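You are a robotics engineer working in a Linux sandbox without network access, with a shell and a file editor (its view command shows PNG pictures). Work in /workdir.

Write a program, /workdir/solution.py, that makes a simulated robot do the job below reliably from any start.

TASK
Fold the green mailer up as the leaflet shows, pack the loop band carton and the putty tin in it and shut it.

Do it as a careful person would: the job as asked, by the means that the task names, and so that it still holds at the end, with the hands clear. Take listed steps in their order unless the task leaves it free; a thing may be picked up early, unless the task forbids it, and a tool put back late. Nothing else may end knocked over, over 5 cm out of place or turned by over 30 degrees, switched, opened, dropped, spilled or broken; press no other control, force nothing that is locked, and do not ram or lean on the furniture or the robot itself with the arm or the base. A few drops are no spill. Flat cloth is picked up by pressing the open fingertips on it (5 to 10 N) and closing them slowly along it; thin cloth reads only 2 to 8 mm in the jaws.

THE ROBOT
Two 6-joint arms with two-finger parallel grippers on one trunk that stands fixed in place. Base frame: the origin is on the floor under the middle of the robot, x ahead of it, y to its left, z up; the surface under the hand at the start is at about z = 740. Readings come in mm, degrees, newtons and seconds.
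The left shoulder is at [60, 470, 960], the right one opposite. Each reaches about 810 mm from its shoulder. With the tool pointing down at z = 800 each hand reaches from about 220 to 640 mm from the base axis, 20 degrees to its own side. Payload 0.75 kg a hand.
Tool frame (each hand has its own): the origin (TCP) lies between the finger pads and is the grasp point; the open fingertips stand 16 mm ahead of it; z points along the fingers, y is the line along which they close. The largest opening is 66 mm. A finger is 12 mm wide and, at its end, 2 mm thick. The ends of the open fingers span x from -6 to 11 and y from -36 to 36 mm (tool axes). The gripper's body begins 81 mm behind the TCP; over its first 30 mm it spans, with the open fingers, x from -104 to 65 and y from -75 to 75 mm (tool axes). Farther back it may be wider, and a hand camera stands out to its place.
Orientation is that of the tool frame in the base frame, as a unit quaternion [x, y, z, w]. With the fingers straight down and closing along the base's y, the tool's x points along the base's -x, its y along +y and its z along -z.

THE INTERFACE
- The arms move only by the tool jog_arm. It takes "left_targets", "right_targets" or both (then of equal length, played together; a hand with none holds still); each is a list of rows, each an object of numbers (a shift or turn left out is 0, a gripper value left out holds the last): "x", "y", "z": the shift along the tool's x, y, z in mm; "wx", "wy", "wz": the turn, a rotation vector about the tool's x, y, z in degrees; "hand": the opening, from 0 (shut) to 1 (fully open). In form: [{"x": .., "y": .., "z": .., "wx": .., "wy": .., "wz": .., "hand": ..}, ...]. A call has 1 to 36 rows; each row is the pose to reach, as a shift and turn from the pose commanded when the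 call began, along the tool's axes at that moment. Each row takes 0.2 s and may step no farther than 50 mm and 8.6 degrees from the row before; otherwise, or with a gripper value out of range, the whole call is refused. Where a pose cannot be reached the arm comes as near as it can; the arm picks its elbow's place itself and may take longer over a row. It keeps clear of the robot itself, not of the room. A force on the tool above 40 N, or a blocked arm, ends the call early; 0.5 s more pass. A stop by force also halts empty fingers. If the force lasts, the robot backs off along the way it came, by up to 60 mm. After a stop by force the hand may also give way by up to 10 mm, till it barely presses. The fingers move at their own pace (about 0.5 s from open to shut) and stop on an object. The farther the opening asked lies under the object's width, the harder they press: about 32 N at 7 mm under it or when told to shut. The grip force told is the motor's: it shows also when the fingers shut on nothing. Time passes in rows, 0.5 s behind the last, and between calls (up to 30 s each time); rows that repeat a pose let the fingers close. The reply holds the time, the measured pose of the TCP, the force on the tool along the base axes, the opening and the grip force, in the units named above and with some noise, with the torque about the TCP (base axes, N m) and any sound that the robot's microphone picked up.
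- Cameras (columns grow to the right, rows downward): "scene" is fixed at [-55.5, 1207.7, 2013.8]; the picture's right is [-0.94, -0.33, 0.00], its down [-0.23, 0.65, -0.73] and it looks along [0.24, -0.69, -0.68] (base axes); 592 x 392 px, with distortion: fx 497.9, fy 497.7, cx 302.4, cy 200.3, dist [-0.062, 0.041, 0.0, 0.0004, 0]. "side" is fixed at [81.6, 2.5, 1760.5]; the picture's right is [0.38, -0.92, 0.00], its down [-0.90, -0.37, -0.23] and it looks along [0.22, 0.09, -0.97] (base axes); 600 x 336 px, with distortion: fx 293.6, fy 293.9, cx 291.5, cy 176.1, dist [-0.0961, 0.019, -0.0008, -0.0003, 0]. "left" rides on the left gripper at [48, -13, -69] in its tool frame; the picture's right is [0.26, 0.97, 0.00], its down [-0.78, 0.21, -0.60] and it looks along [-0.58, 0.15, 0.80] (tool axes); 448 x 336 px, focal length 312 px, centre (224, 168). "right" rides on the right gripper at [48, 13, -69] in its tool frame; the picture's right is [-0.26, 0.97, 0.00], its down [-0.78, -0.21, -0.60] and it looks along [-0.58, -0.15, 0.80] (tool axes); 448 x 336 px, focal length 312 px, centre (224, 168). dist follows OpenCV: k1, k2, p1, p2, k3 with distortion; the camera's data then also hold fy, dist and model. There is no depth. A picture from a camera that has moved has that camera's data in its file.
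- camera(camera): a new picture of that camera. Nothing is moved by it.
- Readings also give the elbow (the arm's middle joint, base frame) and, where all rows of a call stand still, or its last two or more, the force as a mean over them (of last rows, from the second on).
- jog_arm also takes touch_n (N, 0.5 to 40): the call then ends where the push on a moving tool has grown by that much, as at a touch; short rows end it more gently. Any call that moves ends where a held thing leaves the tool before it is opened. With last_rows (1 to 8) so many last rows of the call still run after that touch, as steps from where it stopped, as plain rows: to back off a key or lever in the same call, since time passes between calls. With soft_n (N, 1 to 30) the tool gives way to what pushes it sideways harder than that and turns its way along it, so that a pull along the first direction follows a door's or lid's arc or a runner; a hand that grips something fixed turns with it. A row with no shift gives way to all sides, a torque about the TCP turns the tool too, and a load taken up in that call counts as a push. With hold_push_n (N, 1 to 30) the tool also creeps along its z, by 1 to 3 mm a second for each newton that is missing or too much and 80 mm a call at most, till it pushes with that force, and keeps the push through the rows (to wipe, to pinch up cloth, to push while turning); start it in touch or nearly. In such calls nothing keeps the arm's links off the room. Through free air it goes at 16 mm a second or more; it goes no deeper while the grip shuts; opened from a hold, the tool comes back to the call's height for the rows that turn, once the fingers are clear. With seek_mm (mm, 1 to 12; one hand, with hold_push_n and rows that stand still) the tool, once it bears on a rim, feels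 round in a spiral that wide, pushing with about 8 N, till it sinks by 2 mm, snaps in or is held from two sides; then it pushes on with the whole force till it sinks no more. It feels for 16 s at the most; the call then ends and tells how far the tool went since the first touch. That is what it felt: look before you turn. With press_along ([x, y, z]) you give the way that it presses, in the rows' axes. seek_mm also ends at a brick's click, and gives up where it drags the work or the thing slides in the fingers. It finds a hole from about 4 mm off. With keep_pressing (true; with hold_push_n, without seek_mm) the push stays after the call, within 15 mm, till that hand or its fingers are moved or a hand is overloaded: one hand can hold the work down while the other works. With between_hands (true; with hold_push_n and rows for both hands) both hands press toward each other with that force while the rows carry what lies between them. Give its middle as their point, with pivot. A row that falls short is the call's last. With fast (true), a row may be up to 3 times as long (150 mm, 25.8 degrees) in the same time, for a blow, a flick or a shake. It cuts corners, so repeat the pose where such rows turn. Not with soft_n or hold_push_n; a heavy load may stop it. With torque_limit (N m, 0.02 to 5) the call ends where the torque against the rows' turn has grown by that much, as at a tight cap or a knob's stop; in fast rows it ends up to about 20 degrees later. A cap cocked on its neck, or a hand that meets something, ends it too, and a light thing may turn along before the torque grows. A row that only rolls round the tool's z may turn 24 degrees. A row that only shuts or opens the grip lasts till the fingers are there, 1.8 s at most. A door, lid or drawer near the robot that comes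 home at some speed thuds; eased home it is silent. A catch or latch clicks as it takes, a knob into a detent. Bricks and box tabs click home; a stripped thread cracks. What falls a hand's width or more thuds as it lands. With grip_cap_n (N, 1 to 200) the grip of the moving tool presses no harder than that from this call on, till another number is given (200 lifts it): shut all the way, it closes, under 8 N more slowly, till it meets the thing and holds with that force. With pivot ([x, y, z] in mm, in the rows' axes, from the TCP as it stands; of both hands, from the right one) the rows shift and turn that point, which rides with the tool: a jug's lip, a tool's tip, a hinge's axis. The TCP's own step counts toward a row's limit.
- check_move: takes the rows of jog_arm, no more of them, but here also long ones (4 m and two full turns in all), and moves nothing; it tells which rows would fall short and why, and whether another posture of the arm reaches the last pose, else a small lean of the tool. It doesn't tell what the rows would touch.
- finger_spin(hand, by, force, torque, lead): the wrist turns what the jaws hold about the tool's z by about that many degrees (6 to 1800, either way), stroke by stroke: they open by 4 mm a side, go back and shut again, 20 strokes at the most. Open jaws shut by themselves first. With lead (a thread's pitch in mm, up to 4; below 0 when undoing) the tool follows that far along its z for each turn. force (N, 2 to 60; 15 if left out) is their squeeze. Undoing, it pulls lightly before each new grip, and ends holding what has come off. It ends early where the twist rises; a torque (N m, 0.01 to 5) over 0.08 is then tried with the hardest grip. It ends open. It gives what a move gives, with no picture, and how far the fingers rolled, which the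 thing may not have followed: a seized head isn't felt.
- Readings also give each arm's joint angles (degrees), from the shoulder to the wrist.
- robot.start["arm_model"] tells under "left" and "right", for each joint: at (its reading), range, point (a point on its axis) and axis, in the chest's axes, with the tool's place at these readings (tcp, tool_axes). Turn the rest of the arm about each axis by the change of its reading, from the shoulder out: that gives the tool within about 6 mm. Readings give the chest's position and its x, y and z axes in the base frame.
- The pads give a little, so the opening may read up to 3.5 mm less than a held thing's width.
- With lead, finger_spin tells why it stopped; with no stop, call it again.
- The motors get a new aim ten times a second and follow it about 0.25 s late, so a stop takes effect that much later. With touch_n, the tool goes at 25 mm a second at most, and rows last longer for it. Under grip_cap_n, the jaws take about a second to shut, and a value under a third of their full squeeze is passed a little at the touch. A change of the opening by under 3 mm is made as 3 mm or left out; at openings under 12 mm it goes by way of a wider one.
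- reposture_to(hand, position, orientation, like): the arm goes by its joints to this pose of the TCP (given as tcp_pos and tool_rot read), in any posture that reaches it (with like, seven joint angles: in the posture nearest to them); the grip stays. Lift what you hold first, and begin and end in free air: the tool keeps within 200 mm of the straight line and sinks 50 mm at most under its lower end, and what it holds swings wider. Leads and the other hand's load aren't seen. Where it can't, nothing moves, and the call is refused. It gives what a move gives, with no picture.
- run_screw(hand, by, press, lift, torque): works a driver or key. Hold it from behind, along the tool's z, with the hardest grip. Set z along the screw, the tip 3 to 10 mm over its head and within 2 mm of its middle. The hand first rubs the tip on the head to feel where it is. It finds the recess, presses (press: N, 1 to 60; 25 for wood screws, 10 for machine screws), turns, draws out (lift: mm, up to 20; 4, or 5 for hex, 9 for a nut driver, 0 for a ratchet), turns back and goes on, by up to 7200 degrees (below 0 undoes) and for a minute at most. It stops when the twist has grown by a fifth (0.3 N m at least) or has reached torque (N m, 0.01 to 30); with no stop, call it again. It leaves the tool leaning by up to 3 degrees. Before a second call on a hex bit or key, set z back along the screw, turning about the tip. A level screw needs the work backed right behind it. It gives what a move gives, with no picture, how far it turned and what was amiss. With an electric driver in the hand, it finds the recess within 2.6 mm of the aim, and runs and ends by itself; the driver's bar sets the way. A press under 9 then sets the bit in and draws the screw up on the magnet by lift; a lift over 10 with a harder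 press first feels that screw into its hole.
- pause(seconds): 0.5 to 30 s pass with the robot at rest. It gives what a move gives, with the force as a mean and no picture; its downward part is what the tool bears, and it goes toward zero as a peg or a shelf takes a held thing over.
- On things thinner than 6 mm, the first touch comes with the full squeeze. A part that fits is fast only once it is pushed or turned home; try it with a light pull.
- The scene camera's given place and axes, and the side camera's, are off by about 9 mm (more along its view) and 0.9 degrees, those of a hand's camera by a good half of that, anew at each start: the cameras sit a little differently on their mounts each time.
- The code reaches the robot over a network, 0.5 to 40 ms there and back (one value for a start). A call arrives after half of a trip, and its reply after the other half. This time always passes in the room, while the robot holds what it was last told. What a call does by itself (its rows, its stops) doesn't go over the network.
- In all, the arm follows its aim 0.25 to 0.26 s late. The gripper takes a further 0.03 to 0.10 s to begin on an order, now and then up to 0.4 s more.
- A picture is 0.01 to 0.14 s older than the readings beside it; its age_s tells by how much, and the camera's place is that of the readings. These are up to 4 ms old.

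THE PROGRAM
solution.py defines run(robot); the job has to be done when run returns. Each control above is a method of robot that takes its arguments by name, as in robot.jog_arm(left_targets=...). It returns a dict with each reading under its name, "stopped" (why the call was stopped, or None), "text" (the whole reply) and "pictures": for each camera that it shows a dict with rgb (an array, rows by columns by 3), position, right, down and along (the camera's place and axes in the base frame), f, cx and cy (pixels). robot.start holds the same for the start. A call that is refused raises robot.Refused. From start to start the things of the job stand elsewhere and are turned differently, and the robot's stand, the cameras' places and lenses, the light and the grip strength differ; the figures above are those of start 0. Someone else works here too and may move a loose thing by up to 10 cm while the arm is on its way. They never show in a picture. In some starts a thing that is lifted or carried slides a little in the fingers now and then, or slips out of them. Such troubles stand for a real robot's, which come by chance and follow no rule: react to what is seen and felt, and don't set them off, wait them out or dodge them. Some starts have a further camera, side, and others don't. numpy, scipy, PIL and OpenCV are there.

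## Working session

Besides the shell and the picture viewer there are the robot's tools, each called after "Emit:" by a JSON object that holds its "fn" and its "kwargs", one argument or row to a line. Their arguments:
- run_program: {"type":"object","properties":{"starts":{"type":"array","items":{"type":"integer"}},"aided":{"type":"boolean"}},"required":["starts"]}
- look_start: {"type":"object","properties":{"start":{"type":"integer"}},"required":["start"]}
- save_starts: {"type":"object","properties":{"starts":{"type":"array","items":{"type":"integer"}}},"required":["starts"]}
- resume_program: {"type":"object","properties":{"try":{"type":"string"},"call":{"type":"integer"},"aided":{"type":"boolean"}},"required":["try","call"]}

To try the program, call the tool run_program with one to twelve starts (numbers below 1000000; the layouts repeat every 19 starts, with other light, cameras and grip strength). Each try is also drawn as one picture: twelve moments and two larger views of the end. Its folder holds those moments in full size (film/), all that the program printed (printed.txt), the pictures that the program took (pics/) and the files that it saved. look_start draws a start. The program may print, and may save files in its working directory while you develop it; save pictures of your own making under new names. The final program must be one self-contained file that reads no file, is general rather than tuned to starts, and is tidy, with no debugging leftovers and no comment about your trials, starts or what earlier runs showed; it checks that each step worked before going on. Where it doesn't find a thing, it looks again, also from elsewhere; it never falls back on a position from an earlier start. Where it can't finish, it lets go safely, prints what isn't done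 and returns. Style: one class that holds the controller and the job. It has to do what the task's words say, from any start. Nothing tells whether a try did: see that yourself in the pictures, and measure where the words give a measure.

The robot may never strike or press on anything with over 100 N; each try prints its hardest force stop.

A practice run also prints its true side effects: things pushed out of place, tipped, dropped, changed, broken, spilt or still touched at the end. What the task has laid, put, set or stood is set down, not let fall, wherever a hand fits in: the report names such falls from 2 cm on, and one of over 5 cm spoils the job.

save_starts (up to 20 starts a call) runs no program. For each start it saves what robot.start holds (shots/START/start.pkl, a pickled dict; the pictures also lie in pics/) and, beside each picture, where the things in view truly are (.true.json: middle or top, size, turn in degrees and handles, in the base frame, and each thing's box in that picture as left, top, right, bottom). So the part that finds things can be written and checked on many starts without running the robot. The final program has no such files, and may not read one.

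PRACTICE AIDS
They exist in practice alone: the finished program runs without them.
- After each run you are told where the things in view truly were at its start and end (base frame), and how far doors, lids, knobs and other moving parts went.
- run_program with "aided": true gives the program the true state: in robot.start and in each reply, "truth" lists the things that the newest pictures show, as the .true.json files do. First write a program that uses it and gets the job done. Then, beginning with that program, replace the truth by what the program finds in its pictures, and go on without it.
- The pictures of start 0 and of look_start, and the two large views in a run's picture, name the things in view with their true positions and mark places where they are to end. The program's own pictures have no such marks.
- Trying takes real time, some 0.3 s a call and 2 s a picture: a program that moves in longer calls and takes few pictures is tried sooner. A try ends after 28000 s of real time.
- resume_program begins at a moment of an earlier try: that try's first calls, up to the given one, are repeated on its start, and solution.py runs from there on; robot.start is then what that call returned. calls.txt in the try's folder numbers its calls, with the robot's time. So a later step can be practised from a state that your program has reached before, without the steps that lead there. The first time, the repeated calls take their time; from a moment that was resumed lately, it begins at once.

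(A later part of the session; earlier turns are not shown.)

```bash
cd /workdir; cat src/a_head.py src/b_arm.py
```

```text
"""Folds the green mailer, packs the carton and the tin in it and shuts it.

Lengths are in mm, forces in N. Mailer frame: origin under the middle of the floor, u toward the
lid, v to the left, w up. The pose of a hand is the point between its fingertips and its tool axes.
"""
import re
from collections import namedtuple

import cv2
import numpy as np
from scipy import ndimage
from scipy.optimize import least_squares
from scipy.spatial.transform import Rotation

HANDS = ('left', 'right')
SIDE = {'left': 1, 'right': -1}
OTHER = {'left': 'right', 'right': 'left'}
TABLE, TABLE_FRICTION = 740.0, 0.35
X, Y, Z = np.eye(3)

# The arms: lengths, ranges, and how far the soft joints (degrees) yield to a torque (N m).
UPPER_ARM, FOREARM, HAND_LENGTH = np.array([60.0, 0.0, 300.0]), 300.0, 199.7
JOINT_MIN = np.radians([-175, -104, 2, -175, -105, -175])
JOINT_MAX = np.radians([175, 70, 178, 175, 126, 175])
JOINT_SAG = np.array([0.0, 0.14, 0.21, 0.4, 0.35, 0.5])
JOINT_GIVE = np.array([0.72, 0.18, 0.21, 0.8, 0.45, 0.8])
JOINT_BIAS = np.array([-0.06, 0.05, 0.0, 0.04, 0.17, 0.0])
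JOINT_DRAG = np.array([0.12, 0.25, 0.33, 0.13, 0.19, 0.13])
TIP = np.array([3.9, 0.0, 16.0])
OPENING = 66.0
FINGER_LINES = np.array([[(-9.67, 35.24, -10), (-1.05, 33, 16)], [(-1.05, 33, 16), (8.91, 33, 16)],
                         [(8.91, 34.67, 16), (14.49, 45.26, -10)]])

HAND_PARTS = np.array([[(-22, -75, -111), (22, 75, -81)], [(25, -32, -105), (68, 32, -60)],
                       [(-104, -32, -155), (-45, 32, -95)], [(-38, -38, -235), (38, 38, -111)]], float)
HAND_HULL = np.array([(x, y, z) for part in HAND_PARTS for x in part[:, 0] for y in part[:, 1] for z in part[:, 2]])
HAND_SKIN = np.vstack([np.stack(np.meshgrid(*np.linspace(*part, 5).T), -1).reshape(-1, 3) for part in HAND_PARTS])
FINGER_SKIN = np.array([(x, y, 16 - s) for s in range(30, 66, 5) for x in (-1 - 0.33 * s, 9 + 0.22 * s) for y in (-30, 30)])
STAND_FRONT, STAND_TOP = 175.0, 835.0

# Where the mailer lies (x, y, heading) while it is flat, and once its back wall stands.
FLAT_STATION, STATION = np.array([300.0, 20.0, 8.0]), np.array([400.0, 0.0, 0.0])

# Views of the flat blank: u, v of the spot looked at, distance, tilt, heading and roll of the hand.
SURVEY_VIEWS = [(70, 20, 380, 0, 0, 0), (40, 110, 300, -10, 0, 60), (0, 170, 240, 0, 0, 95), (30, 140, 240, 25, 50, -10),
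                (120, 60, 300, 20, 0, 10), (60, 40, 260, 15, 0, -60), (60, 140, 220, 20, -50, 40),
                (90, 120, 190, -10, 0, -20)]

# The left half of the flat blank's outline.
CARD = 3.0
HALF_OUTLINE = [
    (-113, 0), (-116.2, 8.5), (-124.1, 11.2), (-124.1, 95), (-122.1, 95), (-120, 127.1), (-106.2, 152),
    (-67.5, 152), (-65, 149), (-65, 95), (-61.7, 98.3), (-62.6, 161.3), (-58.5, 161.3), (-55.4, 228.5),
    (-45, 228.5), (-43, 229.7), (-22, 229.7), (-20, 228.5), (20, 228.5), (22, 229.7), (43, 229.7),
    (45, 228.5), (55.4, 228.5), (58.5, 161.3), (62.6, 161.3), (61.7, 98.3), (65, 95), (65, 149),
    (67.5, 152), (106.2, 152), (120, 127.1), (122.1, 95), (124.1, 95), (124.1, 87.2), (127.5, 87.2),
    (129.5, 98.4), (138.5, 112.3), (153.3, 125.7), (177.4, 140.7), (218.6, 140.7), (237.5, 87.2),
    (244.5, 87.4), (244.5, 82.2), (281.4, 82.2), (290, 79.4), (297.1, 73.2), (301, 63.4), (301, 0)]
OUTLINE = np.array(HALF_OUTLINE + [(u, -v) for u, v in HALF_OUTLINE[-2:0:-1]], float)

# The panels: the one that each hangs on, its crease (a point and the way outward) and its outline when flat.
Panel = namedtuple('Panel', 'parent crease outward outline')
PANELS = {
    'floor': Panel(None, (0, 0), (1, 0), [(-61.5, -98.3), (61.5, -98.3), (61.5, 98.3), (-61.5, 98.3)]),
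    'front': Panel('floor', (-61.5, 0), (-1, 0), [
        (-61.5, 95), (-124.1, 95), (-124.1, 11.2), (-116.2, 8.5), (-113, 0), (-116.2, -8.5), (-124.1, -11.2),
        (-124.1, -95), (-61.5, -95)]),
    'back': Panel('floor', (61.5, 0), (1, 0), [(61.5, -95), (124.5, -95), (124.5, 95), (61.5, 95)]),
    'lid': Panel('back', (124.5, 0), (1, 0), [(124.5, -87.2), (244.2, -87.2), (244.2, 87.2), (124.5, 87.2)]),
    'flap': Panel('lid', (244.2, 0), (1, 0), [
        (244.2, -82.2), (281.4, -82.2), (290, -79.4), (297.1, -73.2), (301, -63.4), (301, 63.4), (297.1, 73.2),
        (290, 79.4), (281.4, 82.2), (244.2, 82.2)])}
for _hand in HANDS:
    for _name, _parent, _v, _outline in (
            ('front ear', 'front', 95, [(-65, 95), (-65, 149), (-67.5, 152), (-106.2, 152), (-120, 127.1), (-122.1, 95)]),
            ('back ear', 'back', 95, [(122.1, 95), (120, 127.1), (106.2, 152), (67.5, 152), (65, 149), (65, 95)]),
            ('wall', 'floor', 98.3, [(61.7, 98.3), (62.6, 161.3), (-62.6, 161.3), (-61.7, 98.3)]),
            ('rim', _hand + ' wall', 161.3, [(58.5, 161.3), (58.2, 168.2), (-58.2, 168.2), (-58.5, 161.3)]),
            ('lining', _hand + ' rim', 168.2, [(58.2, 168.2), (55.4, 228.5), (-55.4, 228.5), (-58.2, 168.2)]),
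            ('wing', 'lid', 87.2, [(237.5, 87.2), (218.6, 140.7), (177.4, 140.7), (153.3, 125.7), (138.5, 112.3),
                                   (129.5, 98.4), (127.5, 87.2)])):
        PANELS[f'{_hand} {_name}'] = Panel(_parent, (0, SIDE[_hand] * _v), (0, SIDE[_hand]),
                                           [(u, SIDE[_hand] * v) for u, v in _outline[::SIDE[_hand]]])

BOUNDS = np.array([[(*np.min(p.outline, 0), 0), (*np.max(p.outline, 0), CARD)] for p in PANELS.values()])

CORNERS = np.array([(*corner, CARD / 2) for panel in PANELS.values() for corner in panel.outline])
CORNER_PANELS = np.array([k for k, panel in enumerate(PANELS.values()) for _ in panel.outline])

# The blank in cells of a quarter of a millimetre: 2 on its green face, 1 on its cut edge.
SHEET_CORNER = np.array([-130.0, -235.0])
SHEET = cv2.fillPoly(np.zeros((1880, 1750), np.uint8), [np.int32(np.round(4 * (OUTLINE - SHEET_CORNER)))], 1)
SHEET += cv2.erode(SHEET, np.ones((5, 5), np.uint8))

# Rolling a side in: angle of the wall and of the two creases on its top, slope and tilt of the hand, force.
LIFT_PATH = [(15, 18, 45, 0, 1), (30, 28, 48, 0, 1), (50, 38, 62, 0, 1.5), (68, 50, 78, 15, 2), (82, 65, 86, 28, 2),
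             (89, 80, 90, 30, 2.5)]
TUCK_PATH = [(89, 80, 90, 30, 2.5, 15), (90, 105, 90, 30, 3, 11), (90, 130, 96, 28, 3, 2), (90, 150, 102, 28, 2, 2),
             (90, 162, 105, 28, 1, 2)]

# How a side may stand when its lining has not caught.
SIDE_STATES = [(wall, min(0.5 * roll, 90), roll - min(0.5 * roll, 90)) for wall in range(0, 91, 6) for roll in range(0, 181, 15)]

# How the lid may stand after the flap was pushed at the front wall: with the flap inside it, or outside.
LID_STATES = ([{'lid': lid, 'flap': 90 + 0.65 * (90 - lid)} for lid in range(62, 92, 4)]
              + [{'lid': lid, 'flap': flap} for lid in range(30, 85, 6) for flap in (45, 55, 65)])

# The things to pack: width, corners, the turns that leave it alike, how far off its middle it is gripped,
# its place in the mailer, and places beside the work where it can wait.
Item = namedtuple('Item', 'name width corners alike offset berth spots')
ITEM_HEIGHT, STRIPE = 19.0, 17.0
CARTON = Item('loop band carton', 50.0, np.array([(u, v, w) for u in (-50, 50) for v in (-25, 25) for w in (0, ITEM_HEIGHT)]),
              180, 15.0, (2, 36), ((290, 362), (290, 420), (260, 345)))
TIN = Item('putty tin', 56.0, np.array([(28 * np.cos(a), 28 * np.sin(a), w) for a in np.radians(range(0, 360, 15))
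                                        for w in (0, ITEM_HEIGHT)]), 30, 0.0, (-10, 36), ((588, 258), (285, 325), (588, 310)))
PRINT_SPOTS = np.array([(side * u, v, ITEM_HEIGHT) for side in (1, -1) for u in (7, 21, 35, 46, 48.5, 51.5, 54)
                        for v in (-29, -26.5, -23.5, -21, -14, -3, 4, 6.5, 9.5, 12, 21, 23.5, 26.5, 29)])
SEARCH_SPOTS = [(330, 330), (500, 300), (300, 450), (480, 450), (300, 170), (520, 130), (640, 300)]
COMPASS = np.array([(np.cos(a), np.sin(a)) for a in np.radians(np.arange(0, 360, 7.5))])

Pose = namedtuple('Pose', 'p R gap push', defaults=(None, (0.0, 0.0, 0.0)))


class Failed(Exception):
    """A step that cannot be finished."""


def unit(v):
    v = np.asarray(v, float)
    return v / np.linalg.norm(v)


def sin(degrees):
    return np.sin(np.radians(degrees))


def cos(degrees):
    return np.cos(np.radians(degrees))


def turn(rotvec):
    """The matrix of a rotation vector given in degrees."""
    return cv2.Rodrigues(np.radians(np.asarray(rotvec, float)))[0]


def rotvec(R):
    return Rotation.from_matrix(R).as_rotvec(degrees=True)


def tool_axes(fingers, back):
    """Tool axes from the way the fingers point and, roughly, the side that the camera is on."""
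    z = unit(fingers)
    x = unit(back - z * (z @ back))
    return np.column_stack([x, np.cross(z, x), z])


def raised(pose, height):
    return pose._replace(p=pose.p + height * Z)


def folded(name, angles):
    """The turn and the shift that take a panel from the flat blank to its place at these crease angles."""
    panel = PANELS[name]
    if panel.parent is None:
        return np.eye(3), np.zeros(3)
    R, shift = folded(panel.parent, angles)
    fold = turn(angles.get(name, 0.0) * np.array([panel.outward[1], -panel.outward[0], 0]))
    crease = np.array([*panel.crease, CARD / 2])
    return R @ fold, shift + R @ (crease - fold @ crease)


def between(name, low, high):
    """The guesses for a crease that may stand anywhere in a range."""
    return [{name: angle} for angle in np.arange(low, high + 1, 4.0)]


def about_y(a):
    c, s = np.cos(a), np.sin(a)
    return np.array([[c, 0, s], [0, 1, 0], [-s, 0, c]])


def about_z(a):
    c, s = np.cos(a), np.sin(a)
    return np.array([[c, -s, 0], [s, c, 0], [0, 0, 1]])


def shoulder(hand):
    return np.array([60.0, 470.0 * SIDE[hand], 960.0])


def forward(hand, q):
    """TCP, tool axes, joint axes and a point on each axis, for the joint angles q (radians)."""
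    side, base = SIDE[hand], shoulder(hand)
    waist = about_z(-side * q[0])
    upper = waist @ about_y(q[1])
    fore = upper @ about_y(q[2])
    rolled = fore @ about_z(-side * q[3])
    R = rolled @ about_y(q[4]) @ about_z(-side * q[5])
    elbow = base + upper @ UPPER_ARM
    wrist = elbow + fore[:, 2] * FOREARM
    axes = np.array([-side * Z, waist[:, 1], waist[:, 1], -side * fore[:, 2], rolled[:, 1], -side * R[:, 2]])
    return wrist + R[:, 2] * HAND_LENGTH, R, axes, np.array([base, base, elbow, wrist, wrist, wrist])


def inverse(hand, p, R):
    """The joint angles for a pose of the TCP, with elbow up and wrist down; None if out of reach."""
    side, wrist = SIDE[hand], p - R[:, 2] * HAND_LENGTH - shoulder(hand)
    upper, kink = np.linalg.norm(UPPER_ARM), np.arctan2(UPPER_ARM[0], UPPER_ARM[2])
    stretch = (wrist @ wrist - upper ** 2 - FOREARM ** 2) / (2 * upper * FOREARM)
    if abs(stretch) > 1:
        return None
    bend, heading = np.arccos(stretch), np.arctan2(wrist[1], wrist[0])
    lift = (np.arctan2(np.hypot(*wrist[:2]), wrist[2])
            - np.arctan2(FOREARM * np.sin(bend), upper + FOREARM * np.cos(bend)))
    M = (about_z(heading) @ about_y(lift + bend)).T @ R
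    return np.array([-side * heading, lift - kink, bend + kink, -side * np.arctan2(M[1, 2], M[0, 2]),
                     np.arccos(np.clip(M[2, 2], -1, 1)), -side * np.arctan2(M[2, 1], -M[2, 0])])


def project(picture, place, axes, points):
    """The pixels of points, for a camera at place with the axes right, down and along as columns."""
    d = (points - place) @ axes
    x, y = np.moveaxis(d[..., :2] / np.maximum(d[..., 2:], 1.0), -1, 0)
    if 'dist' in picture:
        k1, k2, p1, p2, k3 = picture['dist']
        r = np.minimum(x * x + y * y, 3)
        gain = 1 + k1 * r + k2 * r * r + k3 * r ** 3
        x, y = x * gain + 2 * p1 * x * y + p2 * (r + 2 * x * x), y * gain + p1 * (r + 2 * y * y) + 2 * p2 * x * y
    return np.stack([picture['f'] * x + picture['cx'], picture.get('fy', picture['f']) * y + picture['cy']], -1)


def rays_of(picture, axes, pixels):
    """The unit directions in which a camera sees these pixels."""
    lens = np.array([[picture['f'], 0, picture['cx']], [0, picture.get('fy', picture['f']), picture['cy']], [0, 0, 1]])
    flat = cv2.undistortPoints(np.reshape(pixels, (-1, 1, 2)).astype(float), lens, np.array(picture.get('dist', [0.0] * 5)))
    rays = np.column_stack([flat[:, 0], np.ones(len(flat))]) @ axes.T
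    return rays / np.linalg.norm(rays, axis=1)[:, None]


def camera_pose(picture):
    U, _, V = np.linalg.svd(np.array([picture['right'], picture['down'], picture['along']], float).T)
    return np.array(picture['position'], float), U @ V


def sample(image, pixels, outside=0.0):
    return ndimage.map_coordinates(image, [pixels[..., 1], pixels[..., 0]], order=1, cval=outside)


def chroma(rgb):
    return rgb.astype(np.float32) @ np.float32([-0.5, 1, -0.5])


def greenness(rgb):
    f = cv2.GaussianBlur(rgb.astype(np.float32), (0, 0), 0.7)
    return (f[..., 1] - np.maximum(f[..., 0], f[..., 2] - 2)) / (f.mean(-1) + 12)


def tint(rgb, item):
    """How much each pixel has of the carton's yellow or the tin's red; above 1 it has that colour."""
    r, g, b = cv2.GaussianBlur(rgb.astype(np.float32), (0, 0), 0.7).transpose(2, 0, 1)
    if item is TIN:
        excess = (r - np.maximum(g, b) - np.maximum(g - b, 0)) / 0.16
    else:
        excess = (np.minimum(r, g) - b - 0.7 * np.abs(r - g)) / 0.26
    return excess / ((r + g + b) / 3 + 12) * (excess > 0.45 * ndimage.maximum_filter(excess, 5))


def patches(mask):
    """The pixels of each patch of a mask."""
    mask = ndimage.binary_opening(mask, np.ones((2, 2)))
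    labels, count = ndimage.label(ndimage.binary_dilation(mask, iterations=3))
    found = (np.argwhere(mask & (labels == k + 1))[:, ::-1] for k in range(count))
    return [patch for patch in found if len(patch) > 80]


def grid_search(score, start, spans):
    """The parameters, within spans of start, that score highest; score takes rows of them and a slack in pixels."""
    x, spans = np.array(start, float), np.array(spans, float)
    for count, slack in ((8, 6.0), (3, 4.0), (3, 2.5), (3, 2.0)):
        steps = [np.linspace(-span, span, 2 * count + 1 if span else 1) for span in spans]
        tries = x + np.stack(np.meshgrid(*steps), -1).reshape(-1, len(x))
        scores = score(tries, slack)
        x, spans = tries[scores.argmax()], spans * 1.3 / count
    return x, scores.max()


def placed(points, frames, origins):
    """A thing's points for each of these poses."""
    return origins[:, None] + points @ frames.transpose(0, 2, 1)


def fit_tin(picture, patch, poses, start, spans):
    """The pose at which the tin's picture holds a red patch and touches it from the most sides, and that share."""
    far = patch[(patch @ COMPASS.T).argmax(0)]
    whole = ((far >= 2) & (far <= np.subtract(picture['rgb'].shape[1::-1], 3))).all(1)
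    reach = (far * COMPASS).sum(1)[whole] + 0.3

    def score(x, slack):
        pixels = project(picture, *picture['camera'], placed(TIN.corners, *poses(x)))
        over = (reach - (pixels @ COMPASS[whole].T).max(1)) / slack
        return (1 - np.where(over > 0, over ** 2, np.minimum(over ** 2, 1))).sum(1) / len(COMPASS)

    return grid_search(score, start, spans)


def fit_carton(picture, patch, poses, start, spans):
    """The pose at which the print on the carton's top, yellow with a dark stripe, fits best near a patch, and how well."""
    light = cv2.GaussianBlur(picture['rgb'][..., 1].astype(np.float32), (0, 0), 0.7)
    level = np.percentile(light[patch[:, 1], patch[:, 0]], 70)
    yellow = np.clip(tint(picture['rgb'], CARTON) - 0.5, 0, 1) * np.clip(light / level, 0, 1)
    dark = np.clip(3.5 - 5 * light / level, 0, 1) * np.clip(1 - 3 * yellow, 0, 1) * np.clip(1 - 2 * picture['green'], 0, 1)
    u, v = PRINT_SPOTS[:, 0], PRINT_SPOTS[:, 1]
    on_top, striped = (np.abs(u) < 50) & (np.abs(v) < 25), v > 25 - STRIPE
    weights = np.where(on_top & ~striped, 1.0, -0.5), np.where(striped, np.where(on_top, 1.0, -0.5), 0.0)
    fits = []
    for way in (1, -1):
        def score(x, slack):
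            pixels = project(picture, *picture['camera'], placed(PRINT_SPOTS * [way, way, 1], *poses(x)))
            return sum(sample(cv2.GaussianBlur(np.float32(image * picture['usable']), (0, 0), slack / 3), pixels) @ weight
                       for image, weight in zip((yellow, dark), weights)) / on_top.sum()

        fits.append(grid_search(score, start, spans))
    return max(fits, key=lambda fit: fit[1])


def turns(axis, degrees):
    return Rotation.from_rotvec(np.outer(degrees, axis), degrees=True).as_matrix()


def edge_points(polygon, step):
    """Points along a polygon's sides and the direction of the side at each."""
    points, ways = [], []
    for a, b in zip(polygon, np.roll(polygon, -1, 0)):
        length = np.linalg.norm(b - a)
        if length >= 6:
            n = max(1, int((length - 4) / step))
            points.append(a + ((2 + (np.arange(n) + 0.5) / n * (length - 4)) / length)[:, None] * (b - a))
            ways.append(np.tile((b - a) / length, (n, 1)))
    return np.vstack(points), np.vstack(ways)


BORDERS = np.array([(k, *point, w, *way, 0) for k, panel in enumerate(PANELS.values())
                    for point, way in zip(*edge_points(np.array(panel.outline, float), 4.0)) for w in (0, CARD)])


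def shaped(angles):
    """The turns and the shifts of all panels at these crease angles."""
    return tuple(map(np.array, zip(*(folded(name, angles) for name in PANELS))))


def borders(shape, which=slice(None), along=0.0):
    """Points on the borders of the panels' faces, in the mailer's frame."""
    rows = BORDERS[which]
    turns, shifts = (a[rows[:, 0].astype(int)] for a in shape)
    return np.einsum('nij,nj->ni', turns, rows[:, 1:4] + along * rows[:, 4:]) + shifts


def cast(shape, place, rays):
    """For each ray: how far off it meets the card, and whether on a green face rather than a cut edge."""
    turns, shifts = shape
    starts, ways = np.einsum('pji,pj->pi', turns, place - shifts), (rays @ turns + 1e-9).astype(np.float32)
    a, b = ((BOUNDS[:, k] - starts).astype(np.float32)[:, None] / ways for k in (0, 1))
    near, far = np.minimum(a, b).max(-1), np.maximum(a, b).min(-1)
    panel, ray = np.nonzero((near < far) & (near > 0))
    reach = near[panel, ray, None] + (far - near)[panel, ray, None] * np.linspace(0, 1, 5)
    cells = np.int32(4 * (starts[panel, None, :2] + reach[..., None] * ways[panel, ray, None, :2] - SHEET_CORNER) + 0.5)
    sheet = SHEET[cells[..., 1], cells[..., 0]]
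    reach = np.where(sheet > 0, reach, np.inf).min(1)
    order = np.argsort(-reach)
    depth, green = np.full(len(rays), np.inf), np.zeros(len(rays), bool)
    depth[ray[order]], green[ray[order]] = reach[order], sheet[order, 0] == 2
    return depth, green


def edge_normals(picture, camera, points, ways, outward):
    """Pixels of edge points and the unit normals of the edges there, on the side of outward."""
    pixels = project(picture, *camera, points)
    along = project(picture, *camera, points + 0.5 * ways) - pixels
    normals = np.column_stack([-along[:, 1], along[:, 0]])
    normals *= np.sign((normals * (project(picture, *camera, points + 0.5 * outward) - pixels)).sum(1))[:, None]
    return pixels, normals / (np.linalg.norm(normals, axis=1)[:, None] + 1e-9)


def half_level(image, pixels, normals):
    """How far along the normals a nearby fall of the image lies, and how high it is."""
    profile = sample(image, pixels[:, None] + np.arange(-4, 4.1, 0.5)[:, None] * normals[:, None])
    high, low = profile[:, :3].mean(1), profile[:, -3:].mean(1)
    return 0.5 * ((profile[:, 2:-2] - low[:, None]) / (high - low + 1e-6)[:, None]).sum(1) - 3.25, high - low


class MailerPacker:
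    """The controller of both arms and the job."""

    def __init__(self, robot):
        self.robot = robot
        self.reading = robot.start
        self.command = {}
        self.drift = {hand: np.zeros(6) for hand in HANDS}
        self.aim = {}
        self.errors = {hand: np.zeros(18) for hand in HANDS}
        self.mount = {}
        self.clear_view = {}
        self.sightings = []
        self.box = None
        self.places = {}
        self.packed = []
        self.load = None
        self.clicks = 0
        self.angles = dict.fromkeys(list(PANELS)[1:], 0.0)
        for hand in HANDS:
            place, axes = camera_pose(robot.start['pictures'][hand])
            p, R = forward(hand, self.joints(hand))[:2]
            self.mount[hand] = R.T @ (place - p), R.T @ axes
            self.aim[hand] = self.pose(hand)

    # ---------------------------------------------------------------- where the hands truly are

    def joints(self, hand):
        R = Rotation.from_quat(self.reading[hand + '_tool_rot']).as_matrix()
        q = inverse(hand, np.array(self.reading[hand + '_tcp_pos'], float), R)
        return q if q is not None else np.radians(np.delete(self.reading[hand + '_joint angles'], 2))

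    def true_tool(self, hand, q, errors=None):
        """The TCP and tool axes at the joint readings q, with the arm's errors taken out.

        errors: six joint offsets, shift and turn of the arm's base, shift and turn of its camera.
        """
        e = self.errors[hand] if errors is None else errors
        p, R = forward(hand, q + np.radians(e[:6]))[:2]
        lean = turn(e[9:12])
        return shoulder(hand) + e[6:9] + lean @ (p - shoulder(hand)), lean @ R

    def true_camera(self, hand, q, errors=None):
        e = self.errors[hand] if errors is None else errors
        p, R = self.true_tool(hand, q, e)
        place, axes = self.mount[hand]
        return p + R @ (place + e[12:15]), R @ turn(e[15:18]) @ axes

    def pose(self, hand):
        p, R = self.true_tool(hand, self.joints(hand))
        return Pose(p + R @ TIP, R, self.reading[hand + '_gripper_width'])

    def joints_for(self, hand, pose):
        """The joint readings at which the hand truly has this pose; None if it cannot."""
        e = self.errors[hand]
        back = turn(-e[9:12])
        q = inverse(hand, shoulder(hand) + back @ (pose.p - pose.R @ TIP - shoulder(hand) - e[6:9]), back @ pose.R)
        if q is None:
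            return None
        q = q - np.radians(e[:6])
        return q if (q > JOINT_MIN + 0.03).all() and (q < JOINT_MAX - 0.03).all() and q[2] > 0.3 else None

    @staticmethod
    def room(pose):
        """How far the hand's body is from the table and from the stand that the arms are on."""
        body = pose.p + (HAND_HULL - TIP) @ pose.R.T
        points = np.vstack([body, (body + pose.p) / 2, pose.p])
        return min(body[:, 2].min() - TABLE, np.maximum(points[:, 0] - STAND_FRONT, points[:, 2] - STAND_TOP).min())

    # ---------------------------------------------------------------- moving

    @staticmethod
    def loads(hand, q, push):
        """The joint torques (N m) that bear the arm's weight, and those that make the push."""
        p, R, axes, points = forward(hand, q)
        masses = ((0.8, points[1:3].mean(0), 2), (0.75, points[2:4].mean(0), 3),
                  (0.9, points[3] + R @ [-15, 0, 75], 6))
        weight = np.zeros(6)
        for mass, centre, n in masses:
            weight[:n] += 9.81e-3 * mass * np.cross(axes, centre - points)[:n, 2]
        return weight, 1e-3 * np.cross(axes, p + R @ TIP - points) @ np.asarray(push, float)

    def motor_pose(self, hand, q, push, drift):
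        """What to command so that the soft, dragging joints come to rest at q."""
        weight, work = self.loads(hand, q, push)
        drag = JOINT_DRAG + np.array([0, 0.07 * abs(weight[1]), 0, 0, 0, 0])
        return forward(hand, q + np.radians(JOINT_BIAS + JOINT_SAG * weight + JOINT_GIVE * work + drag * drift))[:2]

    def anchor(self, hand):
        """Commands the present pose anew, so that later shifts start from a known command."""
        here = self.pose(hand)
        self.drift[hand] = np.zeros(6)
        p, R = self.motor_pose(hand, self.joints(hand), here.push, 0.0)
        self.reading = self.robot.reposture_to(hand=hand, position=p.tolist(),
                                               orientation=Rotation.from_matrix(R).as_quat().tolist())
        self.command[hand], self.aim[hand] = (p, R), here._replace(gap=self.aim[hand].gap)

    def steps(self, paths, speed, spin):
        """Both hands' paths cut into rows; a path that is shorter waits at its end."""
        rows = {hand: [] for hand in paths}
        last = {hand: self.aim[hand] for hand in paths}
        for k in range(max(map(len, paths.values()))):
            goals = {hand: path[min(k, len(path) - 1)] for hand, path in paths.items()}
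            turns = {hand: rotvec(last[hand].R.T @ goal.R) for hand, goal in goals.items()}
            n = max(max(np.linalg.norm(goal.p - last[hand].p) / speed, np.linalg.norm(turns[hand]) / spin)
                    for hand, goal in goals.items())
            n = max(1, int(np.ceil(5 * n - 1e-6)))
            for hand, goal in goals.items():
                a = last[hand]
                gap = a.gap if goal.gap is None else goal.gap
                for t in np.arange(1, n + 1) / n:
                    rows[hand].append(Pose(a.p + t * (goal.p - a.p), a.R @ turn(t * turns[hand]),
                                           a.gap + t * (gap - a.gap),
                                           (1 - t) * np.asarray(a.push) + t * np.asarray(goal.push)))
                last[hand] = rows[hand][-1]
        return rows

    def move(self, speed=150.0, spin=33.0, rest=0, **paths):
        """Takes the hands along straight pieces through lists of poses (mm/s, degrees/s)."""
        paths = {hand: [path] if isinstance(path, Pose) else list(path) for hand, path in paths.items()}
        rows = {hand: poses + poses[-1:] * rest for hand, poses in self.steps(paths, speed, spin).items()}
        plan = {hand: self.motor_rows(hand, poses) for hand, poses in rows.items()}
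        count = len(next(iter(plan.values())))
        for first in range(0, count, 36):
            stop = self.play({hand: plan[hand][first:first + 36] for hand in plan})
            if stop and 'left the tool' not in self.reading['text']:
                raise Failed('a hand met something on its way')
            if stop:
                done = min(first + stop, count - 1)
                return self.move(speed, spin, **{hand: poses[done:] for hand, poses in rows.items()})

    def motor_rows(self, hand, poses):
        drift, rows = self.drift[hand], []
        q = self.joints_for(hand, self.aim[hand])
        q = self.joints(hand) if q is None else q
        for pose in poses:
            before, q = q, self.joints_for(hand, pose)
            if q is None:
                raise Failed(f'the {hand} hand cannot reach {np.round(pose.p).tolist()}')
            drift = np.clip(drift + np.degrees(q - before) / 0.15, -1, 1)
            rows.append((pose, drift, self.motor_pose(hand, q, pose.push, drift)))
        return rows

    def play(self, plan):
        """One call of jog_arm; gives the row at which it was stopped, or 0."""
        targets = {}
        for hand, rows in plan.items():
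            p0, R0 = self.command[hand]
            targets[hand + '_targets'] = [
                dict(zip(('x', 'y', 'z', 'wx', 'wy', 'wz', 'hand'),
                         map(float, [*R0.T @ (p - p0), *rotvec(R0.T @ R), np.clip(pose.gap / OPENING, 0, 1)])))
                for pose, _, (p, R) in rows]
        self.reading = self.robot.jog_arm(**targets)
        self.clicks += self.reading['text'].count('click')
        stop = 0
        if self.reading['stopped'] or 'out of reach' in self.reading['text']:
            row = re.search(r'in row (\d+)', self.reading['text'])
            stop = min(int(row[1]) if row else 36, len(rows))
        reply = self.reading
        for hand, rows in plan.items():
            self.aim[hand], self.drift[hand], self.command[hand] = rows[stop - 1]
            if stop:
                self.anchor(hand)
        self.reading = dict(self.reading, text=reply['text'])
        return stop

    def swing(self, **goals):
        """Takes the hands to their goals through free air, joint by joint."""
        paths = {}
        for hand, goal in goals.items():
            a, b = self.joints(hand), self.joints_for(hand, goal)
            if b is None:
                raise Failed(f'the {hand} hand cannot reach {np.round(goal.p).tolist()}')
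            low = min(self.aim[hand].p[2], goal.p[2])
            paths[hand] = []
            for t in np.linspace(0, 1, 7)[1:-1]:
                p, R = self.true_tool(hand, a + t * (b - a))
                p = p + R @ TIP
                paths[hand].append(Pose(np.append(p[:2], max(p[2], low)), R, goal.gap))
            paths[hand].append(goal)
        self.move(speed=190.0, spin=35.0, rest=1, **paths)

    # ---------------------------------------------------------------- the mailer's frame

    def at(self, u, v, w):
        return np.array([*self.box[:2], TABLE]) + self.way(u, v, w)

    def way(self, u, v, w):
        return about_z(np.radians(self.box[2])) @ np.array([u, v, w], float)

    def local(self, p):
        return about_z(-np.radians(self.box[2])) @ (p - np.array([*self.box[:2], TABLE]))


    def on(self, name, point, angles):
        """Where a point of the flat blank is when the creases stand at these angles."""
        R, shift = folded(name, angles)
        return self.at(*R @ np.array(point, float) + shift)
```

```bash
cd /workdir; cat src/d_fold.py
```

```text
    # ---------------------------------------------------------------- ways to hold and to fold

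    def finger(self, hand, point, slope, heading=0.0, gap=0.0, push=(0, 0, 0), roll=0.0):
        """The pose with the lower fingertip at a point of the mailer's frame.

        The hand comes from its own side, sloping down, turned toward the lid by heading. Its camera
        is on the side of the front wall, unless it is rolled about the fingers.
        """
        level = self.way(sin(heading), -SIDE[hand] * cos(heading), 0)
        fingers, upward = cos(slope) * level - sin(slope) * Z, sin(slope) * level + cos(slope) * Z
        R = tool_axes(fingers, SIDE[hand] * np.cross(Z, -level)) @ turn(SIDE[hand] * roll * Z)
        return Pose(self.at(*point) + upward * gap / 2, R, gap, self.way(*push))

    def carried(self, pose, name, before, after):
        """The pose that a hand takes when the panel that it holds goes from one set of angles to another."""
        (R0, shift0), (R1, shift1) = folded(name, before), folded(name, after)
        frame = about_z(np.radians(self.box[2]))
        return pose._replace(p=self.at(*R1 @ R0.T @ (self.local(pose.p) - shift0) + shift1),
                             R=frame @ R1 @ R0.T @ frame.T @ pose.R)

    def press(self, poses, force):
        """Lowers closed fingers to these poses on the card, and presses."""
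        self.move(**{hand: raised(pose, 8) for hand, pose in poses.items()}, speed=100)
        self.move(**{hand: [pose._replace(p=pose.p + Z, push=-f * Z) for f in (0, force)] for hand, pose in poses.items()},
                  speed=25, rest=1)

    def let_up(self, hands, height=25):
        """Takes the push off fingers before lifting them, so that they drag nothing along."""
        paths = {}
        for hand in hands:
            aim = self.aim[hand]
            free = aim._replace(p=np.append(self.pose(hand).p[:2], aim.p[2]), push=(0, 0, 0))
            self.aim[hand] = free._replace(push=(0, 0, aim.push[2]))
            paths[hand] = [self.aim[hand], free, free, raised(free, height)]
        self.move(**paths, speed=80)

    def slide(self, goal, hands=HANDS):
        """Takes the mailer to another place, with the hands that press on it or hold it."""
        start, aims = self.box.copy(), {hand: self.aim[hand] for hand in hands}
        paths = {hand: [] for hand in hands}
        for t in np.linspace(0, 1, 7):
            box = start + t * (goal - start)
            R = about_z(np.radians(box[2] - start[2]))
            for hand, aim in aims.items():
                p = np.append(box[:2], TABLE) + R @ (aim.p - np.append(start[:2], TABLE))
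                paths[hand].append(aim._replace(p=p, R=R @ aim.R))
        for hand, path in paths.items():
            drags = [unit(b.p - a.p + 1e-9) * TABLE_FRICTION * -a.push[2] for a, b in zip(path, path[1:])]
            paths[hand] = [pose._replace(push=pose.push + drag) for pose, drag in zip(path, drags[:1] + drags)] + path[-1:]
        self.move(**paths, speed=60, spin=15, rest=1)
        self.box = np.array(goal, float)

    def hold(self, hand, holder, force, **others):
        """Puts a hand down on the card to keep it in place, while the other hand gets ready."""
        self.swing(**{hand: raised(holder, 70)}, **others)
        self.press({hand: holder}, force)

    def tip(self, hand):
        """Where the lower fingertip is, in the mailer's frame."""
        pose = self.pose(hand)
        return self.local(pose.p - pose.R[:, 1] * np.sign(pose.R[2, 1]) * self.aim[hand].gap / 2)

    def pry(self, hand, creases, edge, top, roll=0.0):
        """Lifts a flat panel's edge so far that its crease keeps it off the table; tells whether it came along.

        An upright finger is set on the table, slid against the edge and raised a little. That leaves
        a chink under the edge, which the finger, now leaning back, catches for the second lift.
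        """
        helper, held = OTHER[hand], self.aim[OTHER[hand]]
        inward = -np.array([*PANELS[creases[-1]].outward, 0.0])
        heading, stand = 90 * inward[0], np.array([*edge, 0.5]) - 4 * inward

        def lifter(point, slope, force=0.0, down=0.0):
            return self.finger(hand, point, slope, heading, OPENING, force * inward - down * Z, roll)

        def meet_edge(slope):
            self.move(**{hand: [lifter(stand + 4 * Z, slope), lifter(stand, slope), lifter(stand, slope, down=2)]},
                      speed=30, rest=1)
            table = self.tip(hand)[2]
            for lift in (-0.5, 0.0, 0.4):
                self.move(**{hand: lifter((*edge, table + lift), slope, 4)}, speed=20, rest=1)
                if (self.tip(hand) - stand) @ inward > 2:
                    break
            return np.append(self.tip(hand)[:2], table)

        self.move(**{hand: lifter(stand + 8 * Z, 80)}, speed=100)
        touch = meet_edge(80)
        for height in np.arange(3, 7.1):
            self.move(**{hand: lifter(touch + height * Z, 80, 4)}, speed=20)
            if self.tip(hand)[2] > touch[2] + 1 + len(creases):
                break
        self.move(**{hand: [lifter(touch + 2.5 * Z, 80)] * 2 + [lifter(stand + 2.5 * Z, 80)]}, speed=10)
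        self.note('chink', height, self.tsum())
        touch = meet_edge(72)
        arc = []
        for bend in np.linspace(0, top, 7):
            R, shift = folded(creases[-1], dict.fromkeys(creases, bend))
            arc.append((touch + R @ [*edge, 0] + shift - [*edge, 0], max(72, 6 + bend * len(creases))))
        forces = np.array([5.5, 5.5, 5.5, 5, 4, 3.5, 3]) * (1.0 if len(creases) == 1 else 0.7)
        self.move(**{hand: [lifter(*stop, force) for stop, force in zip(arc, forces)],
                     helper: held._replace(push=held.push - self.way(*2.5 * inward))}, speed=30, rest=2)
        end, slope = arc[-1]
        overrun = (self.tip(hand) - end) @ inward
        self.note('pry', (touch - stand) @ inward, self.tip(hand) - end, self.tsum())
        away = [(point - 2 * inward, slope) for point, slope in arc[-1:3:-1]]
        self.move(**{hand: [lifter(*stop) for stop in away] + [lifter(np.append(stand[:2], away[-1][0][2]) - 10 * inward, 72)],
                     helper: held}, speed=30)
        return overrun < 5

    def pry_up(self, *how):
        if not any(self.pry(*how) for _ in range(3)):
            raise Failed('the edge of the card could not be lifted')
        self.note('pried', self.tsum())

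    def under(self, name, edge, angles, face, depth):
        """Where a fingertip is when a panel's edge bears on the finger, depth away from the tip.

        face is how steep that side of the finger is; a steeper panel bears on the tip itself.
        """
        R, shift = folded(name, angles)
        outward = np.array([*PANELS[name].outward, 0.0])
        along = R @ outward
        if along @ outward > cos(face) and along[2] >= -0.5:
            along = cos(face) * outward + sin(face) * Z
        return R @ np.array([*edge, 0.0]) + shift - depth * along

    def withdraw(self, **lengths):
        """Draws the hands back along their fingers."""
        self.move(**{hand: self.aim[hand]._replace(p=self.aim[hand].p - length * self.aim[hand].R[:, 2], push=(0, 0, 0))
                     for hand, length in lengths.items()})

    def pinches(self, hand):
        return 0.5 < self.reading[hand + '_gripper_width'] < 8

    def pinch(self, **poses):
        """Shuts the fingers on the card."""
        self.move(**poses, rest=4)
        if not all(self.pinches(hand) for hand in poses):
            raise Failed('the fingers did not get hold of the card')

    def retreat(self):
        """Sets down what is carried, lets go of the card, draws the hands out and parks them."""
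        for hand in HANDS:
            self.anchor(hand)
        if self.load:
            self.put_back()
        for hand in HANDS:
            here = self.aim[hand]
            if self.box is not None and here.p[2] < TABLE + 260 and abs(here.p[1]) < 300:
                self.move(**{hand: here._replace(gap=20.0 if self.pinches(hand) else None)}, rest=3)
                self.withdraw(**{hand: 90})
        self.park()

    # ---------------------------------------------------------------- the steps of the leaflet

    def shift_mailer(self, goal):
        u, v, slope = (52, 75, 58) if self.angles['back'] < 30 else (-25, 82, 52)
        poses = {hand: self.finger(hand, (u, v * SIDE[hand], CARD), slope) for hand in HANDS}
        self.swing(**{hand: raised(pose, 80) for hand, pose in poses.items()})
        self.press(poses, 7)
        self.slide(goal)
        self.let_up(HANDS, 60)

    def raise_back(self):
        """Takes the lid by a wing and with it bends the back wall far over, so that it stays upright."""
        def grip(back, force=0.0):
            lid = np.interp(back, (0, 90, 160), (0, -3, -10))
            wing = np.interp(back, (0, 20, 50, 91, 125, 147), (42, 35, 20, -3, -16, -30))
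            fingers = -(sin(20) * X + cos(20) * Y)
            flat = Pose(self.at(*np.array([212, 140.7, CARD / 2]) + 16 * fingers),
                        tool_axes(self.way(*fingers), self.way(1, 0, 0)), 0.0, self.way(-force * sin(back), 0, force * cos(back)))
            return self.carried(flat, 'left wing', {}, {'left wing': wing, 'back': back, 'lid': lid})

        def presser(back, force=0.0, off=0.0):
            tip = self.local(self.on('back', (114, -60, -1 - off), {'back': back}))
            return self.finger('right', tip, 65, -30, push=-force * Z)

        start = max(self.angles['back'], 0)
        if start < 5 and self.angles['left wing'] < 12:
            self.hold('right', self.finger('right', (190, -40, CARD), 58, 20), 13,
                      left=self.finger('left', (198, 145, 70), 80, 0, OPENING))
            self.pry_up('left', ['left wing'], (198, 140.7), 45)
            self.let_up(['right'], 70)
        taken = grip(start)
        if start < 5:
            upward = taken.R[:, 1] * np.sign(taken.R[2, 1])
            entry = [Pose(self.at(212 + 0.36 * (v - 140), v, w) + 17 * upward, taken.R, 34.0)
                     for v, w in ((160, 70), (150, 12), (143, 3.5), (132, 4.5))]
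        else:
            middle = (taken.p + self.on('left wing', (206, 126, 0), self.angles)) / 2
            entry = [Pose(middle - off * taken.R[:, 2], taken.R, OPENING) for off in (70, 30, 0)]
        self.hold('right', self.finger('right', (-30, -147, CARD), 51, 10), 8, left=entry[0])
        self.move(left=entry[1], speed=80)
        self.move(left=entry[2:] + [taken._replace(gap=34.0)], speed=25)
        self.pinch(left=taken)
        self.move(left=[grip(back, 1) for back in np.linspace(start, 65, 7)[1:]], speed=60, spin=25)
        self.slide(STATION + (10, 0, 0))
        self.move(left=[grip(back, 2) for back in (80, 95, 110, 125, 145)], speed=60, spin=25)
        if not self.pinches('left'):
            raise Failed('the lid slipped from the fingers')
        self.let_up(['right'], 40)
        self.withdraw(right=60)
        self.move(right=[presser(140, off=90), presser(140, off=15)])
        self.move(right=[presser(140), presser(140, 4)], speed=30)
        self.move(left=[grip(back, 1) for back in (150, 156, 162)],
                  right=[presser(back, 14) for back in (148, 154, 160)], speed=20, rest=2)
        self.note('crushed', self.tsum())
        self.reading = self.robot.pause(seconds=15)
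        self.move(left=[grip(back, 1) for back in (156, 148, 140)],
                  right=[presser(156, 4), presser(148), presser(140, off=15)], speed=30)
        self.move(right=presser(140, off=60))
        self.withdraw(right=110)
        self.swing(right=self.park_pose('right'))
        self.move(left=[grip(back) for back in (120, 100, 91)], speed=60, spin=25)
        self.note('back', self.tsum())
        self.move(left=self.aim['left']._replace(gap=40.0), rest=3)
        self.withdraw(left=60)
        self.angles.update({'back': 90.0, 'left wing': -4.0, 'left back ear': -30.0, 'right back ear': -30.0})

    def raise_front(self):
        """Gets a finger under the front wall and bends it far over, so that it stays upright."""
        def pusher(angle, force=0.0, off=0.0):
            tip = self.under('front', (-124.1, -50), {'front': angle}, 68, 11) - off * X
            slant = np.interp(angle, (40, 90, 155), (80, 105, 165))
            slope, heading = (np.interp(angle, (75, 150), ends) for ends in ((70, 56), (90, 75)))
            return self.finger('left', np.append(tip[:2], max(tip[2], 2.0)), slope, heading, 36,
                               force * np.array([sin(slant), 0, cos(slant)]), 180)

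        def sweep(stops, **how):
            self.move(left=[pusher(*stop) for stop in stops], **how,
                      right=[held._replace(push=held.push - pusher(*stop).push * [1, 1, 0]) for stop in stops])

        start, holder = max(15, self.angles['front'] - 5), self.finger('right', (16, -86, CARD), 47)
        if self.angles['front'] < 10:
            self.hold('right', self.finger('right', (-25, -85, CARD), 48), 13,
                      left=self.finger('left', (-128, -30, 70), 80, 90, OPENING, roll=180))
            self.pry_up('left', ['front'], (-124.1, -30), 45, 180)
            self.let_up(['right'])
            self.press({'right': holder}, 14)
        else:
            self.hold('right', holder, 14, left=raised(pusher(start, off=12), 70))
        held = self.aim['right']
        self.move(left=pusher(start, off=12), speed=80)
        angles = np.linspace(start, 156, 11)
        sweep([(start, 0)] + list(zip(angles, np.interp(angles, (15, 45, 90, 135, 156), (2, 4, 4.5, 7, 11)))), speed=30, rest=2)
        self.note('crushed', self.tsum())
        self.reading = self.robot.pause(seconds=15)
        sweep([(145, 4), (135, 2), (120, 0), (105, 0), (90, 0)], speed=40)
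        self.let_up(['right'], 15)
        self.withdraw(left=60, right=60)
        self.angles.update({'front': 88.0, 'left front ear': -12.0, 'right front ear': -12.0})

    def right_back(self, hand):
        """Pushes the lid from behind till the back wall is upright again."""
        def pusher(back, off=0.0, out=0.0):
            tip = self.on('flap', (262, (60 + out) * SIDE[hand], -5 - off), {**self.angles, 'back': back})
            return self.finger(hand, self.local(tip), 25, -15)

        now = self.angles['back']
        self.swing(**{hand: pusher(now, 30, 80)})
        self.move(**{hand: [pusher(now, 30), pusher(now), pusher(91)]}, speed=60, rest=2)
        self.note('righted', self.tsum())
        self.move(**{hand: [pusher(now, 30), pusher(now, 30, 80)]}, speed=100)
        self.angles['back'] = 88.0

    def fold_ear(self, hand, end, angle):
        """Sweeps an ear of the standing front or back wall in, this far, and lets it spring back."""
        name, side = f'{hand} {end} ear', SIDE[hand]
        outward = 1 if end == 'back' else -1

        def pusher(bend, off=0.0, force=0.0):
            angles = {**self.angles, name: bend}
            R = folded(name, angles)[0]
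            heading = np.interp(bend, (-40, 0, 60), (-26, -20, 20)) if end == 'back' else 20
            pose = self.finger(hand, (0, 0, 0), 42, heading, push=force * R[:, 2])
            normal = self.way(*R[:, 2])
            reach = 5 * abs(normal @ pose.R[:, 0]) + 2 * abs(normal @ pose.R[:, 1])
            return pose._replace(p=self.on(name, (76 * outward, 138 * side, -reach - off), angles))

        now = self.angles[name]
        ready = pusher(now, 16)
        wide = ready._replace(p=ready.p - 70 * ready.R[:, 2] + self.way(0, 60 * side, 0))
        self.swing(**{hand: wide})
        self.move(**{hand: [ready._replace(p=ready.p - 50 * ready.R[:, 2]), ready]}, speed=100)
        self.move(**{hand: [pusher(bend, force=max(bend, 0) / 120) for bend in np.linspace(now, angle, 13)]}, speed=50)
        self.reading = self.robot.pause(seconds=10)
        self.note('held', self.tsum())
        self.move(**{hand: [pusher(bend) for bend in np.linspace(angle, 60, 5)]}, speed=60)
        self.withdraw(**{hand: 90})
        self.angles[name] = 0.58 * angle

    def clamp_pose(self, hand, angle, gap, back=0.0, push=(0, 0, 0)):
        pose = self.finger(hand, (-61.5, 58 * SIDE[hand], 50), 50, roll=90, push=push)
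        pose = self.carried(pose, 'front', {'front': 90}, {'front': angle})
        return pose._replace(p=pose.p - back * pose.R[:, 2], gap=gap)

    def clamp(self, hand):
        """Takes the front wall by its top, stands it upright and presses the mailer down with it."""
        now = self.angles['front']
        self.swing(**{hand: self.clamp_pose(hand, now, 30, 80)})
        self.move(**{hand: self.clamp_pose(hand, now, 30)}, speed=80)
        self.pinch(**{hand: self.clamp_pose(hand, now, 0)})
        self.move(**{hand: self.clamp_pose(hand, 87, 0)}, speed=30)
        if np.abs(self.box - STATION).max() > 6:
            self.slide(STATION, [hand])
        self.move(**{hand: self.clamp_pose(hand, 87, 0, push=(0, 0, -12))}, rest=2)
        self.angles['front'] = 87

    def unclamp(self, hand):
        here = self.pose(hand)
        self.move(**{hand: [here._replace(gap=0.0)] * 2 + [here._replace(gap=30.0)]}, rest=3)
        self.withdraw(**{hand: 80})

    def roller(self, hand, wall, roll, slope, tilt, force=0.0, astride=0.0, off=0.0):
        """The pose with the inner fingertip on the lining, when the wall and the two creases of its top stand so.

        With astride, the other finger stands outside the wall, that far from its top.
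        """
        side, name = SIDE[hand], hand + ' lining'
        rim = min(0.7 * roll, 92)
        angles = {hand + ' wall': wall, hand + ' rim': rim, name: roll - rim}
        depth = np.interp(wall + roll, (0, 70, 195, 240), (8, 20, 18, 13))
        tip = self.under(name, (0, 228.5 * side), angles, slope + 22, depth)
        tip += off * np.array([0, side * sin(max(wall + roll, 90)), -cos(max(wall + roll, 90))])
        R = turn(-tilt * Y) @ turn((slope - 90) * side * X) @ tool_axes(-Z, -X)
        gap = 0.0
        if astride:
            gap = min(OPENING, ([tip[0] - (66 - tip[2]) * np.tan(np.radians(tilt)), (99.8 + astride) * side, 66] - tip) @ R[:, 1] * side)
        R = turn(self.box[2] * Z) @ R
        return Pose(self.at(*tip[:2], max(tip[2], 3.0)) + side * R[:, 1] * gap / 2, R, gap,
                    self.way(*force * folded(name, angles)[0][:, 2]))

    def fold_side(self, hand):
        """Stands a side wall up and rolls its lining in, starting from wherever they stand."""
        side, creases = SIDE[hand], [hand + part for part in (' wall', ' rim', ' lining')]
        wall, roll = self.angles[creases[0]], self.angles[creases[1]] + self.angles[creases[2]]
        if wall < 10:
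            self.swing(**{hand: self.finger(hand, (-10, 232 * side, 70), 80, 0, OPENING)})
            self.pry_up(hand, creases, (-10, 228.5 * side), 27)
        path = [(4, 8, 45, 0, 0)] + LIFT_PATH
        if wall >= 10:
            path = [(wall - 4, roll, *state[2:]) for state in path if state[0] <= wall][-1:] + [
                (state[0], max(state[1], roll), *state[2:]) for state in path if state[0] > wall]
            self.swing(**{hand: raised(self.roller(hand, *path[0][:4], off=25), 60)})
        self.move(**{hand: self.roller(hand, *path[0][:4], off=15)}, speed=80)
        self.move(**{hand: [self.roller(hand, *state) for state in path]}, speed=30)
        self.tuck_side(hand)

    def tuck_side(self, hand):
        """Turns the lining down, squeezes its foot over the slots and leans the pinch, which drives the tabs in."""
        def pinch(slope):
            pose = self.roller(hand, 90, 180, slope, 28, astride=1)
            return pose._replace(p=pose.p + (3 - 0.45 * (slope - 105)) * Z, gap=0.0)

        self.move(**{hand: [self.roller(hand, *state) for state in TUCK_PATH]}, speed=30)
        self.note('rolled', self.tsum())
        self.clicks = 0
        self.move(**{hand: [pinch(105)._replace(gap=26.0), pinch(105)]}, rest=4, speed=20)
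        self.note('pinched', self.tsum())
        for slope in (111, 117):
            self.move(**{hand: pinch(slope)}, rest=2, spin=12)
            self.note('leaned', self.clicks, self.tsum())
            if self.clicks >= 2:
                break
        self.move(**{hand: self.aim[hand]._replace(gap=40.0)}, rest=3)
        self.move(**{hand: self.aim[hand]._replace(p=self.aim[hand].p + self.way(-35, 0, 80))})
        self.angles.update({hand + part: 90.0 for part in (' wall', ' rim', ' lining', ' front ear', ' back ear')})

    def seat_rim(self, hand):
        """Presses a rolled side home."""
        self.hold(hand, self.finger(hand, (-5, 91.5 * SIDE[hand], 68), 60, 10), 29)
        self.note('seated', self.clicks, self.tip(hand), self.tsum())
        self.let_up([hand], 50)
```

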